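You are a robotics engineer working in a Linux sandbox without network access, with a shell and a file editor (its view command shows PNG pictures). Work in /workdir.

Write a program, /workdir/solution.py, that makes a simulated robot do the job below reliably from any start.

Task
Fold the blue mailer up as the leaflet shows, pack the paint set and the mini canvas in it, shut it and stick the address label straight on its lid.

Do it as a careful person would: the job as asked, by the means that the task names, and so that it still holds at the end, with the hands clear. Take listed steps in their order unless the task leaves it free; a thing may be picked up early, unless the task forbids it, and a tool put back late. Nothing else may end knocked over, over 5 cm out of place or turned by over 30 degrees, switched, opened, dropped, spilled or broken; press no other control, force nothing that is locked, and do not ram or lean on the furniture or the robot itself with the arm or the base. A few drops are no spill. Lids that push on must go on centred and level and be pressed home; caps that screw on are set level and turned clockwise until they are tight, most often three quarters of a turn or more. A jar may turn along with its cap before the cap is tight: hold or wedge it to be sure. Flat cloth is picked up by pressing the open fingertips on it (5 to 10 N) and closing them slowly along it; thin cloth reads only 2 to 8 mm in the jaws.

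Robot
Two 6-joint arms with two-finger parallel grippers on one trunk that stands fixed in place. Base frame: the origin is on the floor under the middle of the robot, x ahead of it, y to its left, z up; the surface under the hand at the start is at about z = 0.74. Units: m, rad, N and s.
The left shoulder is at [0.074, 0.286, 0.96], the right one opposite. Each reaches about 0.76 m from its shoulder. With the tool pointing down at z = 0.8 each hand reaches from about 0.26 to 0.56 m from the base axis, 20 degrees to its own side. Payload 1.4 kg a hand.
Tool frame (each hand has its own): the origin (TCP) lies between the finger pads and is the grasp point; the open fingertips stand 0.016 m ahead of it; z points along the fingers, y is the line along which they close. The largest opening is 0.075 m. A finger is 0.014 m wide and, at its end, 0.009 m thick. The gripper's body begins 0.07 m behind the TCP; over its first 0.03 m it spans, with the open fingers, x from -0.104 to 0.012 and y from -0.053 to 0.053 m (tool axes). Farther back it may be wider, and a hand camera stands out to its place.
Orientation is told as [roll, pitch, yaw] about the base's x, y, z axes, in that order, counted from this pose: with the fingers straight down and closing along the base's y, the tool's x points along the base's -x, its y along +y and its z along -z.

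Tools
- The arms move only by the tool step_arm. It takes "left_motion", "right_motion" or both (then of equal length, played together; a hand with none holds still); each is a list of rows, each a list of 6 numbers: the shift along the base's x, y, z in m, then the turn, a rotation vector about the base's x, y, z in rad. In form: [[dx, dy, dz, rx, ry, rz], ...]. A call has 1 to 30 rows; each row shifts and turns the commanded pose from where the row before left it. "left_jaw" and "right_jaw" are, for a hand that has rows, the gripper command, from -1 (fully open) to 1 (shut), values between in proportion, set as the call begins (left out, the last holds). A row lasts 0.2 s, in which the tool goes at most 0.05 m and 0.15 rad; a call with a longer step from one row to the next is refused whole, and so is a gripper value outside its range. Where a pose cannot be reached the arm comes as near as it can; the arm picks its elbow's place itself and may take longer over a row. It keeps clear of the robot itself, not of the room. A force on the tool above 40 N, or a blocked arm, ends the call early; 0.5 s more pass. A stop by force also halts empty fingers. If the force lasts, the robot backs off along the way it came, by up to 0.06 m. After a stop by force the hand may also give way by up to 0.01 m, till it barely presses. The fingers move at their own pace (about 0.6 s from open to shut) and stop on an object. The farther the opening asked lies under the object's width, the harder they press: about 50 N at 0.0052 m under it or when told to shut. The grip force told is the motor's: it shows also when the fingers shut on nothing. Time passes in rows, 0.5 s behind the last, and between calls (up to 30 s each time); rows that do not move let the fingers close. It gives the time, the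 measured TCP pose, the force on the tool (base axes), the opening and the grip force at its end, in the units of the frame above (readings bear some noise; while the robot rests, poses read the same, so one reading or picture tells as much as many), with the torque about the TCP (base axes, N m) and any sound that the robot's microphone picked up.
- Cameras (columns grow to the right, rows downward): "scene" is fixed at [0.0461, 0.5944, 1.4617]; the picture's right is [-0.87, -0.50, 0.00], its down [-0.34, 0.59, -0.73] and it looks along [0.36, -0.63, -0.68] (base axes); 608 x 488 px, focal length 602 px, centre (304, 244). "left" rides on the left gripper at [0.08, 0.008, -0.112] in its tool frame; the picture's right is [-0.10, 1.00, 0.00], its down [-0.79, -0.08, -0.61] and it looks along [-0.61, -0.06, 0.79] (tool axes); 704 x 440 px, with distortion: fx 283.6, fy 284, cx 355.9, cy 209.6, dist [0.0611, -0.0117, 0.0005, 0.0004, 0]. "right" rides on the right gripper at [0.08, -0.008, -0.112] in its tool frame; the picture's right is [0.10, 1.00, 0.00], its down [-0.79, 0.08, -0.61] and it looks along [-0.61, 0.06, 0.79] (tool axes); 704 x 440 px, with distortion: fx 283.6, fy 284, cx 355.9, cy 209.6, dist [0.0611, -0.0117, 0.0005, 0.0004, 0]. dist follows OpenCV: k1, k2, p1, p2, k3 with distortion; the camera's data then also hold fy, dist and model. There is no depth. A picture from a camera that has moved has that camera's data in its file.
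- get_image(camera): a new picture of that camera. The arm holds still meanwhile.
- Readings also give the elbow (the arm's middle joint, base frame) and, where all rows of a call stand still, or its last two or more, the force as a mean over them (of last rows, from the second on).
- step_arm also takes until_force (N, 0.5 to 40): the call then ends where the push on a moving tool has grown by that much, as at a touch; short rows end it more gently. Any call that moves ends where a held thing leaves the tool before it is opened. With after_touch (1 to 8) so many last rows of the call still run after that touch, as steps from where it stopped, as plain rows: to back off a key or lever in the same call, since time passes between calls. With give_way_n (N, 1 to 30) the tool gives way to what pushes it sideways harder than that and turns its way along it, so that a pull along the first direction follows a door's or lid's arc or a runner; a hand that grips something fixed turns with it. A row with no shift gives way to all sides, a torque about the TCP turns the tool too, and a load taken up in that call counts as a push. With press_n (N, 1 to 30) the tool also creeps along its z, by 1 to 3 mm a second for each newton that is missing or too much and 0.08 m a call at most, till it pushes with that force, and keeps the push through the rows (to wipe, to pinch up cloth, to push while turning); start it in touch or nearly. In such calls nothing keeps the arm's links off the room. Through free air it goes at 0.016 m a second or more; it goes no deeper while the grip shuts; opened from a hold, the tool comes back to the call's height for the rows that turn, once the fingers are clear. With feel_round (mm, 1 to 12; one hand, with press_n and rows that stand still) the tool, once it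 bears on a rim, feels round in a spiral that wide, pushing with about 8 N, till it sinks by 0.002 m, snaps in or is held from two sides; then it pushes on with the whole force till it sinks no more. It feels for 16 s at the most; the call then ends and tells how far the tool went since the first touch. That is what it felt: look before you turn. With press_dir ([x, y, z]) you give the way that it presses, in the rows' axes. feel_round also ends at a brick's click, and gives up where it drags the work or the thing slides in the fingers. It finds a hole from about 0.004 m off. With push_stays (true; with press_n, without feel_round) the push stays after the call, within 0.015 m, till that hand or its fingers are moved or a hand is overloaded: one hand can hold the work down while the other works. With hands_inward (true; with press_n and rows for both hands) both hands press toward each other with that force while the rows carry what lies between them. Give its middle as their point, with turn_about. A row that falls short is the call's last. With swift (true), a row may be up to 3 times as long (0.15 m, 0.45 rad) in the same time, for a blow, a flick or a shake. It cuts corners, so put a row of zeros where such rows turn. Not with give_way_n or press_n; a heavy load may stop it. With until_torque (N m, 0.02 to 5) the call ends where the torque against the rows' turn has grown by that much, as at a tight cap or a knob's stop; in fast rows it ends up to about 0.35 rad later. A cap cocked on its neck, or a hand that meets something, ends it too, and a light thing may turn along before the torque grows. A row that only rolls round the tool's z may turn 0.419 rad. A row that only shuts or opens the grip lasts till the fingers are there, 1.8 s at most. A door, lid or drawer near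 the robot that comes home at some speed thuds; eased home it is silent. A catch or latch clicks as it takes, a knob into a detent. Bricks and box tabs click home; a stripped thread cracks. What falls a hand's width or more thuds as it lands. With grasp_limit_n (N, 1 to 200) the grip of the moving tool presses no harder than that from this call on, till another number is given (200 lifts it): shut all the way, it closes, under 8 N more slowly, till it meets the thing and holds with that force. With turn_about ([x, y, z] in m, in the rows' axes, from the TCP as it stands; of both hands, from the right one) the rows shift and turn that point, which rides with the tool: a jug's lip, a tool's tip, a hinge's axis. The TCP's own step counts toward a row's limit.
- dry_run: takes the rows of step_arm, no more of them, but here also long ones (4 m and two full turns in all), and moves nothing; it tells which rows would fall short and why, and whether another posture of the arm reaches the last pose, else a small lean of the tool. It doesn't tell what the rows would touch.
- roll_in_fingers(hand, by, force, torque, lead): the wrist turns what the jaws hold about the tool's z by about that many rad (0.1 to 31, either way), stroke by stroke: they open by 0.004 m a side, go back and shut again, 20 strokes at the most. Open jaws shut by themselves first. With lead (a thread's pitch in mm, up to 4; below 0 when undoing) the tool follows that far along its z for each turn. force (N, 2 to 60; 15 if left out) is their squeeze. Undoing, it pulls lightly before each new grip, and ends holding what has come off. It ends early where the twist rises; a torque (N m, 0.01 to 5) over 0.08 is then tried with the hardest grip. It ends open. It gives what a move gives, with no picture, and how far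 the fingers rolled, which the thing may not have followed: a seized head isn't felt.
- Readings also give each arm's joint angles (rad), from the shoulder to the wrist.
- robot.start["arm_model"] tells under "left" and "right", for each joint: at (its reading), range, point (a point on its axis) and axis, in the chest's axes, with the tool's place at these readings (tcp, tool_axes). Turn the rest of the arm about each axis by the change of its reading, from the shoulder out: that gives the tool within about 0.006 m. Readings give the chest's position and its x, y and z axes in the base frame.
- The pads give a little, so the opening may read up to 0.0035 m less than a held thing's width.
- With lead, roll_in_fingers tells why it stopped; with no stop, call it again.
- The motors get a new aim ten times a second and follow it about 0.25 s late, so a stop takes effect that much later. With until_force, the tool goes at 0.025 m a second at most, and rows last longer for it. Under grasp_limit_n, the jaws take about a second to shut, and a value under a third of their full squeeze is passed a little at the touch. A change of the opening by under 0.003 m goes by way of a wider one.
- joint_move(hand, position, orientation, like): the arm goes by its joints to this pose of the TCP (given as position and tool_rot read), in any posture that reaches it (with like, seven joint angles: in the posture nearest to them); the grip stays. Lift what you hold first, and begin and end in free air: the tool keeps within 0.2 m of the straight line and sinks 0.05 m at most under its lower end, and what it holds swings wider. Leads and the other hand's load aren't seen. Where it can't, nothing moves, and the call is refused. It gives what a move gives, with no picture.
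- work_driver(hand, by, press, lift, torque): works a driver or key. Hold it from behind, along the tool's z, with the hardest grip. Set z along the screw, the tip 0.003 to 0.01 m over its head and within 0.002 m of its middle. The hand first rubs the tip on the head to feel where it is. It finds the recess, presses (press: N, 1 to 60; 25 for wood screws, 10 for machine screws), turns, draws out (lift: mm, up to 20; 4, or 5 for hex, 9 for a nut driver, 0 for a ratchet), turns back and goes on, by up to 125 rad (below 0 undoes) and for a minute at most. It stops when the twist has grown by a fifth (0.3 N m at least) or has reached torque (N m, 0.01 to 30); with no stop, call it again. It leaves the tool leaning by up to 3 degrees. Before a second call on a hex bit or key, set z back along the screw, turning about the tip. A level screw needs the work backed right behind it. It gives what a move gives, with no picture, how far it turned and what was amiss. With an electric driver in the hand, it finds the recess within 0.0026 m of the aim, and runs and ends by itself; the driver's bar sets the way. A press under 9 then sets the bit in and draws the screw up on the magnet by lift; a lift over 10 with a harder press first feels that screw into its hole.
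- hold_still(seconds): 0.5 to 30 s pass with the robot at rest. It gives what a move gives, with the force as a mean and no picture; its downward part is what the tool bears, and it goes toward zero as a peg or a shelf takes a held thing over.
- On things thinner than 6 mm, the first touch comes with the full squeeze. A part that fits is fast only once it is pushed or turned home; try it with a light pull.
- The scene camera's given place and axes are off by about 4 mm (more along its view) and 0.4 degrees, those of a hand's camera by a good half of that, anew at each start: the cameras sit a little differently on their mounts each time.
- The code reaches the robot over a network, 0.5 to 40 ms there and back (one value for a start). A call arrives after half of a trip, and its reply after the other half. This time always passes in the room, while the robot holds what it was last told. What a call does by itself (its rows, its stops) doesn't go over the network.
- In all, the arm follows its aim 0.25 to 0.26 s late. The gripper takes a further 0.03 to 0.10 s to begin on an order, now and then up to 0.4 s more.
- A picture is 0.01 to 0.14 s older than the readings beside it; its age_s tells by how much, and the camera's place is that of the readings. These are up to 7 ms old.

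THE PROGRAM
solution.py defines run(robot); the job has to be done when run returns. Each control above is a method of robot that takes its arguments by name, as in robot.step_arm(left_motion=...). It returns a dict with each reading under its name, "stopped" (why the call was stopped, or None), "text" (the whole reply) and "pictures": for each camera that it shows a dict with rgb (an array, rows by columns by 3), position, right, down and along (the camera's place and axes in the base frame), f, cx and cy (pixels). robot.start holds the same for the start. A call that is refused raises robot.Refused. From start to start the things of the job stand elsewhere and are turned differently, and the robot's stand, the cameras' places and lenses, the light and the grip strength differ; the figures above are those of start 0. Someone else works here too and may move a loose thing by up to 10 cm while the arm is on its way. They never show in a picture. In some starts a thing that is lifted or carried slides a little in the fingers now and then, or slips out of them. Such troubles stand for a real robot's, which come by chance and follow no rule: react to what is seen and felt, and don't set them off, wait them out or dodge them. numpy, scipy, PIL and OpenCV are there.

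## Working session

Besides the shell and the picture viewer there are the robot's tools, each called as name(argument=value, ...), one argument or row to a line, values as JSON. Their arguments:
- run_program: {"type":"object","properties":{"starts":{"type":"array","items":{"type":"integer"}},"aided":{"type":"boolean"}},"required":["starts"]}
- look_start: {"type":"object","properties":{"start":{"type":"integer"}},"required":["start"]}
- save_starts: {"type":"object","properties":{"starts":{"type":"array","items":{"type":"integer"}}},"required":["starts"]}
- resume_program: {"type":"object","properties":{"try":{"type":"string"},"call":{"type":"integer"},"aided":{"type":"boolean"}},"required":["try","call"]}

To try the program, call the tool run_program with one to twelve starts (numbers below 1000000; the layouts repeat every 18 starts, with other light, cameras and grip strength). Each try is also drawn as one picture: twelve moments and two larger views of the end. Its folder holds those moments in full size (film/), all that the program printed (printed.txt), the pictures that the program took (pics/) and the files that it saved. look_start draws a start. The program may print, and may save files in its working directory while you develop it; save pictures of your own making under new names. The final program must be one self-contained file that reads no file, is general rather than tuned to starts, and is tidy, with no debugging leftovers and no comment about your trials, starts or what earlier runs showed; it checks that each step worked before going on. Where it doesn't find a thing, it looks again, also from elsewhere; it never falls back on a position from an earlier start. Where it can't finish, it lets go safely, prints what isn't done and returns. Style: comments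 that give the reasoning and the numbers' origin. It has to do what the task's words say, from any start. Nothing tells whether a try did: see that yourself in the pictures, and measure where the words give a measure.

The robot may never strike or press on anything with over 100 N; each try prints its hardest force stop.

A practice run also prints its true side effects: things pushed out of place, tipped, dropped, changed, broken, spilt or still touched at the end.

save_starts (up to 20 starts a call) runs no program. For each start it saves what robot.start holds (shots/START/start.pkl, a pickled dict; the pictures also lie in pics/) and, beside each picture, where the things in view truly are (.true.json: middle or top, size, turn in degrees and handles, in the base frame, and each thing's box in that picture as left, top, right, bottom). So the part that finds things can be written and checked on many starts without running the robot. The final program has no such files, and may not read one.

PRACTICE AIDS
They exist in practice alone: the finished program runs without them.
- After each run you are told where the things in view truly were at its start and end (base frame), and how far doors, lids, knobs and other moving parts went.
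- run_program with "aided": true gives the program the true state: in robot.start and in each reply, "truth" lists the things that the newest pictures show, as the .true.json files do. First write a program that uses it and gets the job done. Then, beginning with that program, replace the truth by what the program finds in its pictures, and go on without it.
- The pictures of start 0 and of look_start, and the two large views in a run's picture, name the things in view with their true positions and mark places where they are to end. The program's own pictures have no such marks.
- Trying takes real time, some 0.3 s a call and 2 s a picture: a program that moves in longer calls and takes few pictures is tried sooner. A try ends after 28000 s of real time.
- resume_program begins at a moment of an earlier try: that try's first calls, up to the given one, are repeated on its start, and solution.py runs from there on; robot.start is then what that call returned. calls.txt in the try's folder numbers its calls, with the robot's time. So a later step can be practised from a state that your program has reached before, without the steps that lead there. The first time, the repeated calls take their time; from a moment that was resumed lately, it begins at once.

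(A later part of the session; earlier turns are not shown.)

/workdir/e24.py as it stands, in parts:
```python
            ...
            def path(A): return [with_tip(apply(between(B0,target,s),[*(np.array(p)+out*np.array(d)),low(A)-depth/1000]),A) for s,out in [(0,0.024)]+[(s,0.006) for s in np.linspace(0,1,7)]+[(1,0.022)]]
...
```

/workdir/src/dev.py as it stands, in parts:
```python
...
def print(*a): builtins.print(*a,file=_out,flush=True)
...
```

View /workdir/pics/y.png

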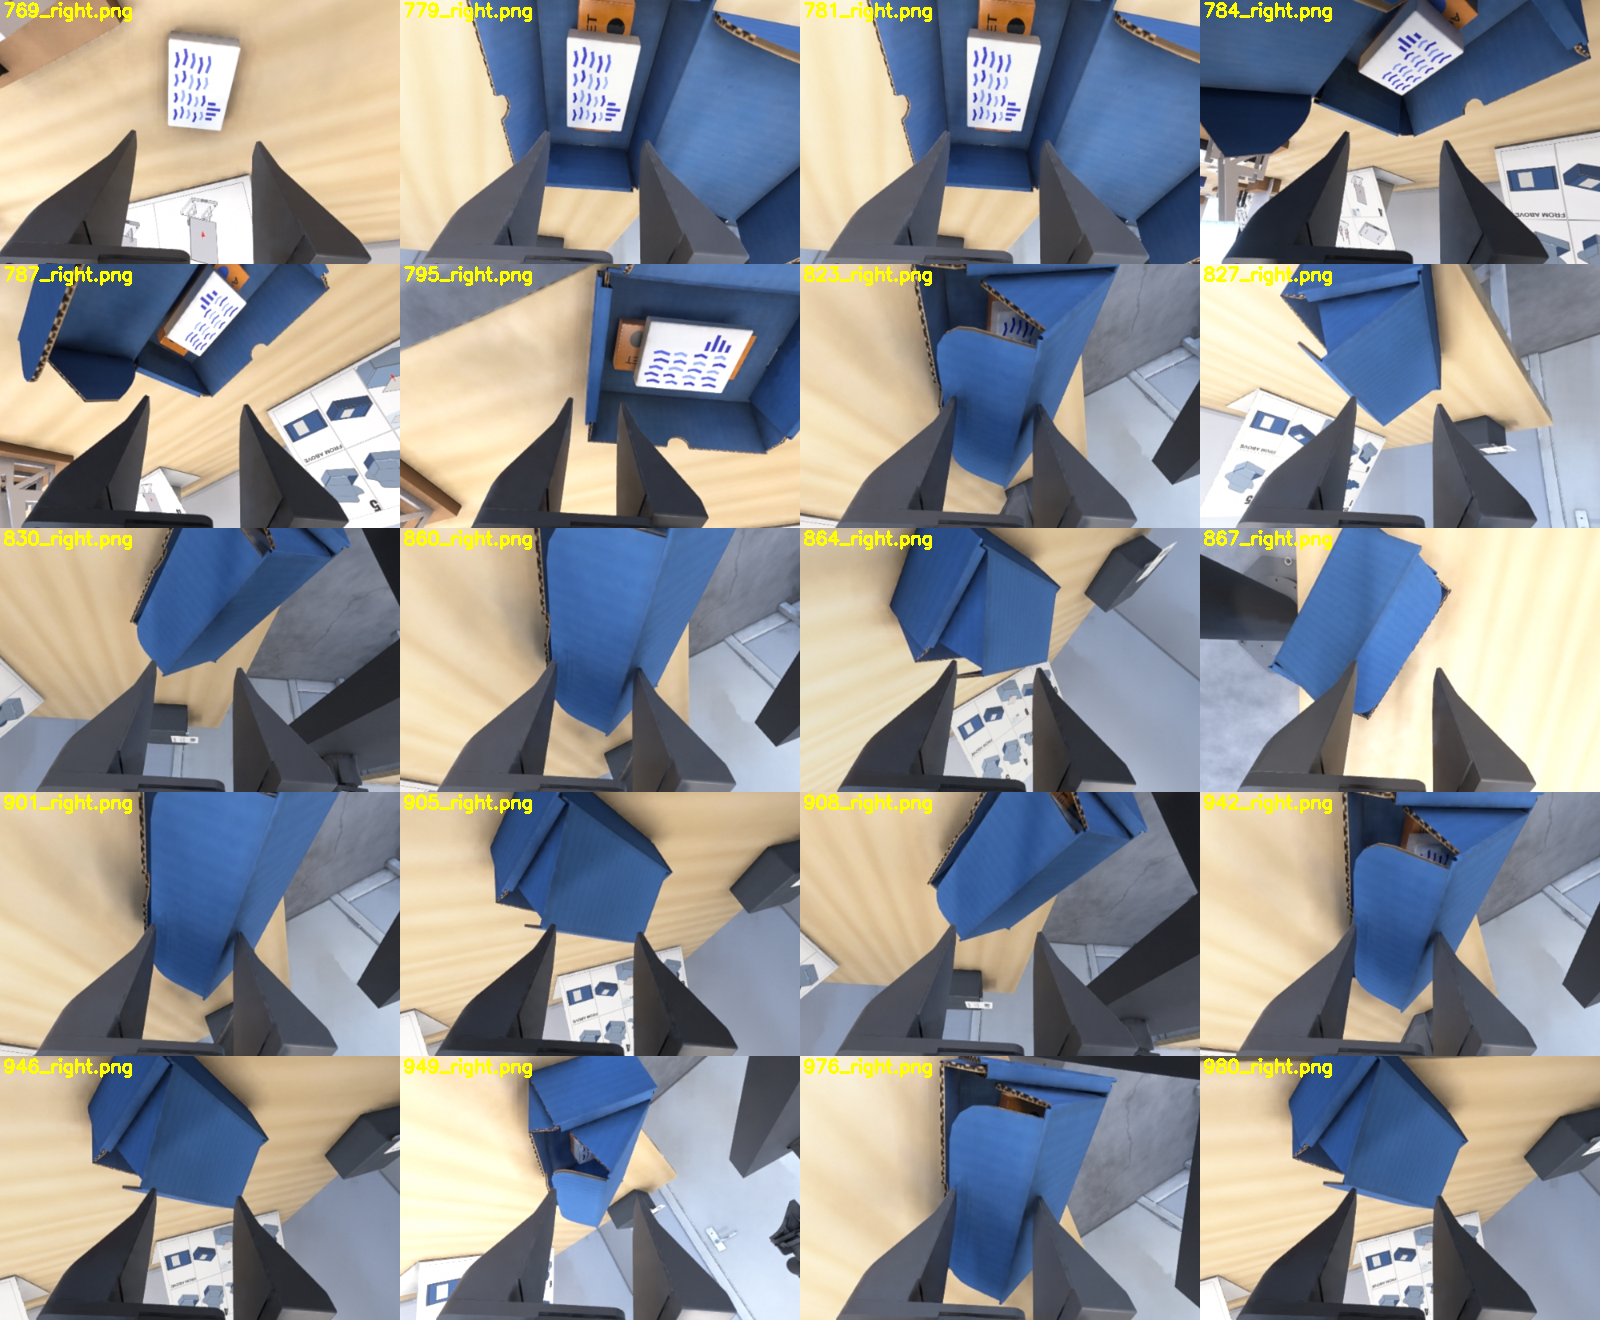

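```bash
cd /workdir && python3 - <<'EOF'
import cv2,glob,os,numpy as np
T=[]
def tile(f,name):
    im=cv2.imread(f); b,g,r=im.astype(int).transpose(2,0,1)
    m=((b>r*1.5+8)&(b>g*1.15)).astype(np.uint8); m=cv2.morphologyEx(m,cv2.MORPH_CLOSE,np.ones((9,9)))
    n,l,s,c=cv2.connectedComponentsWithStats(m); k=1+s[1:,4].argmax(); x,y,w,h=s[k,:4]; R=max(w/1.25,h)*0.75+10
    t=cv2.resize(cv2.getRectSubPix(im,(int(2.5*R),int(2*R)),(x+w/2,y+h/2)),(350,280),interpolation=cv2.INTER_CUBIC); cv2.putText(t,name,(3,18),0,0.6,(0,255,255),2); return t
for d in sorted(glob.glob('runs/093_*')):
    fs=sorted(glob.glob(d+'/film/*'))
    if d.endswith('306'): print([os.path.basename(f) for f in fs])
    T.append(tile([f for f in fs if 'end' not in f][-1],d[-3:]+' end'))
d='runs/093_start307'
calls=[l.split() for l in open(d+'/calls.txt') if l[0].isdigit()]
pics=sorted(glob.glob(d+'/pics/*.png'),key=lambda f:int(os.path.basename(f).split('_')[0]))[3:]
w=[i for i,c in enumerate(calls) if c[3]=='hold_still'][-1]; n=sum(c[3]=='get_image' for c in calls[:w])
hand=[f for f in pics[:n] if 'scene' not in f]
for f in (hand[-3],hand[-2]): T.append(tile(f,'307 '+os.path.basename(f)))
cv2.imwrite('pics/y.png',np.vstack([np.hstack(T[i:i+4]) for i in range(0,12,4)]))
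EOF
cmp solution.py old/final_093.py && echo same
```

```text
['00_0s.png', '01_130s.png', '02_234s.png', '03_439s.png', '04_619s.png', '05_802s.png', '06_897s.png', '07_1042s.png', '08_1082s.png', '09_1173s.png', '10_1200s.png', '11_1238s.png']
same
```

View /workdir/pics/y.png

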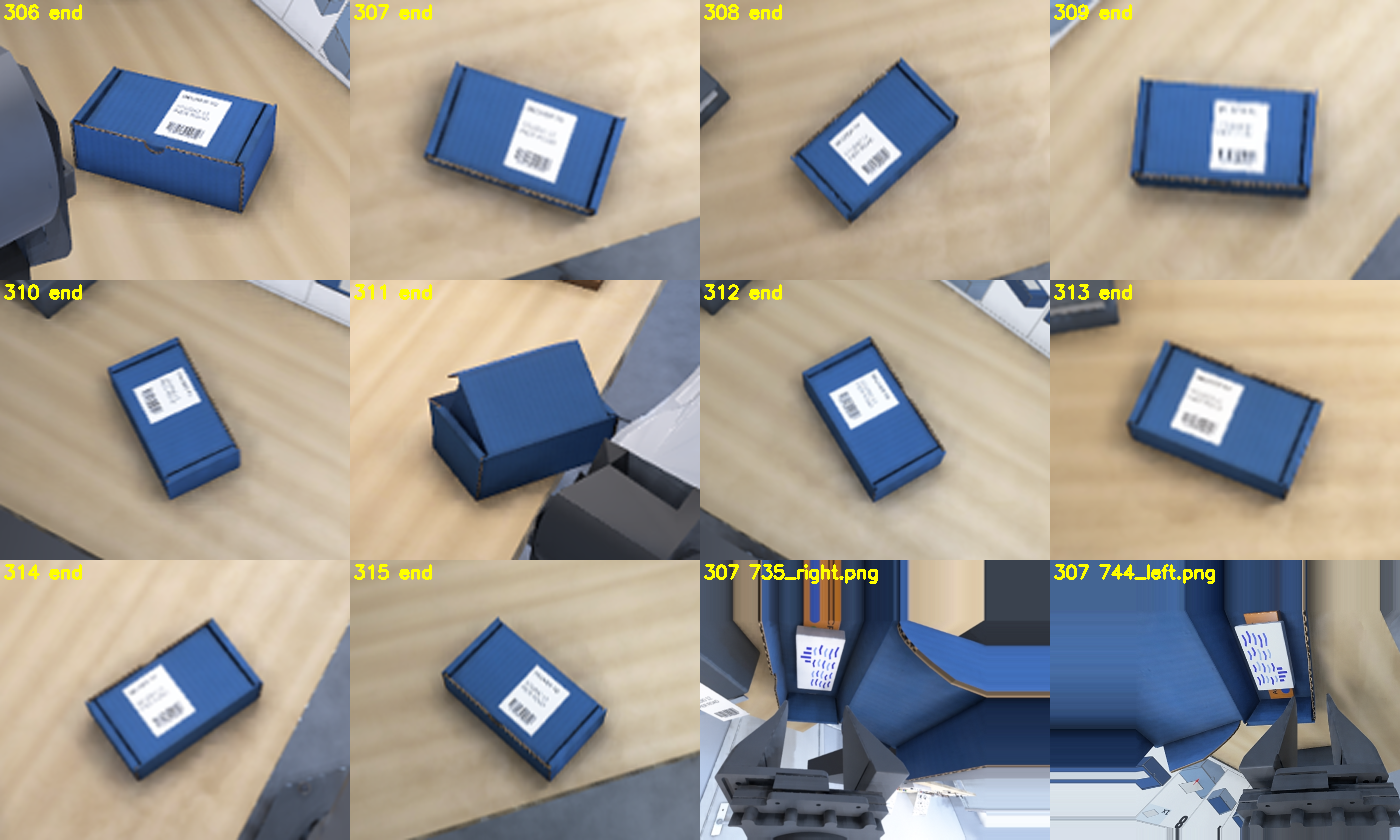

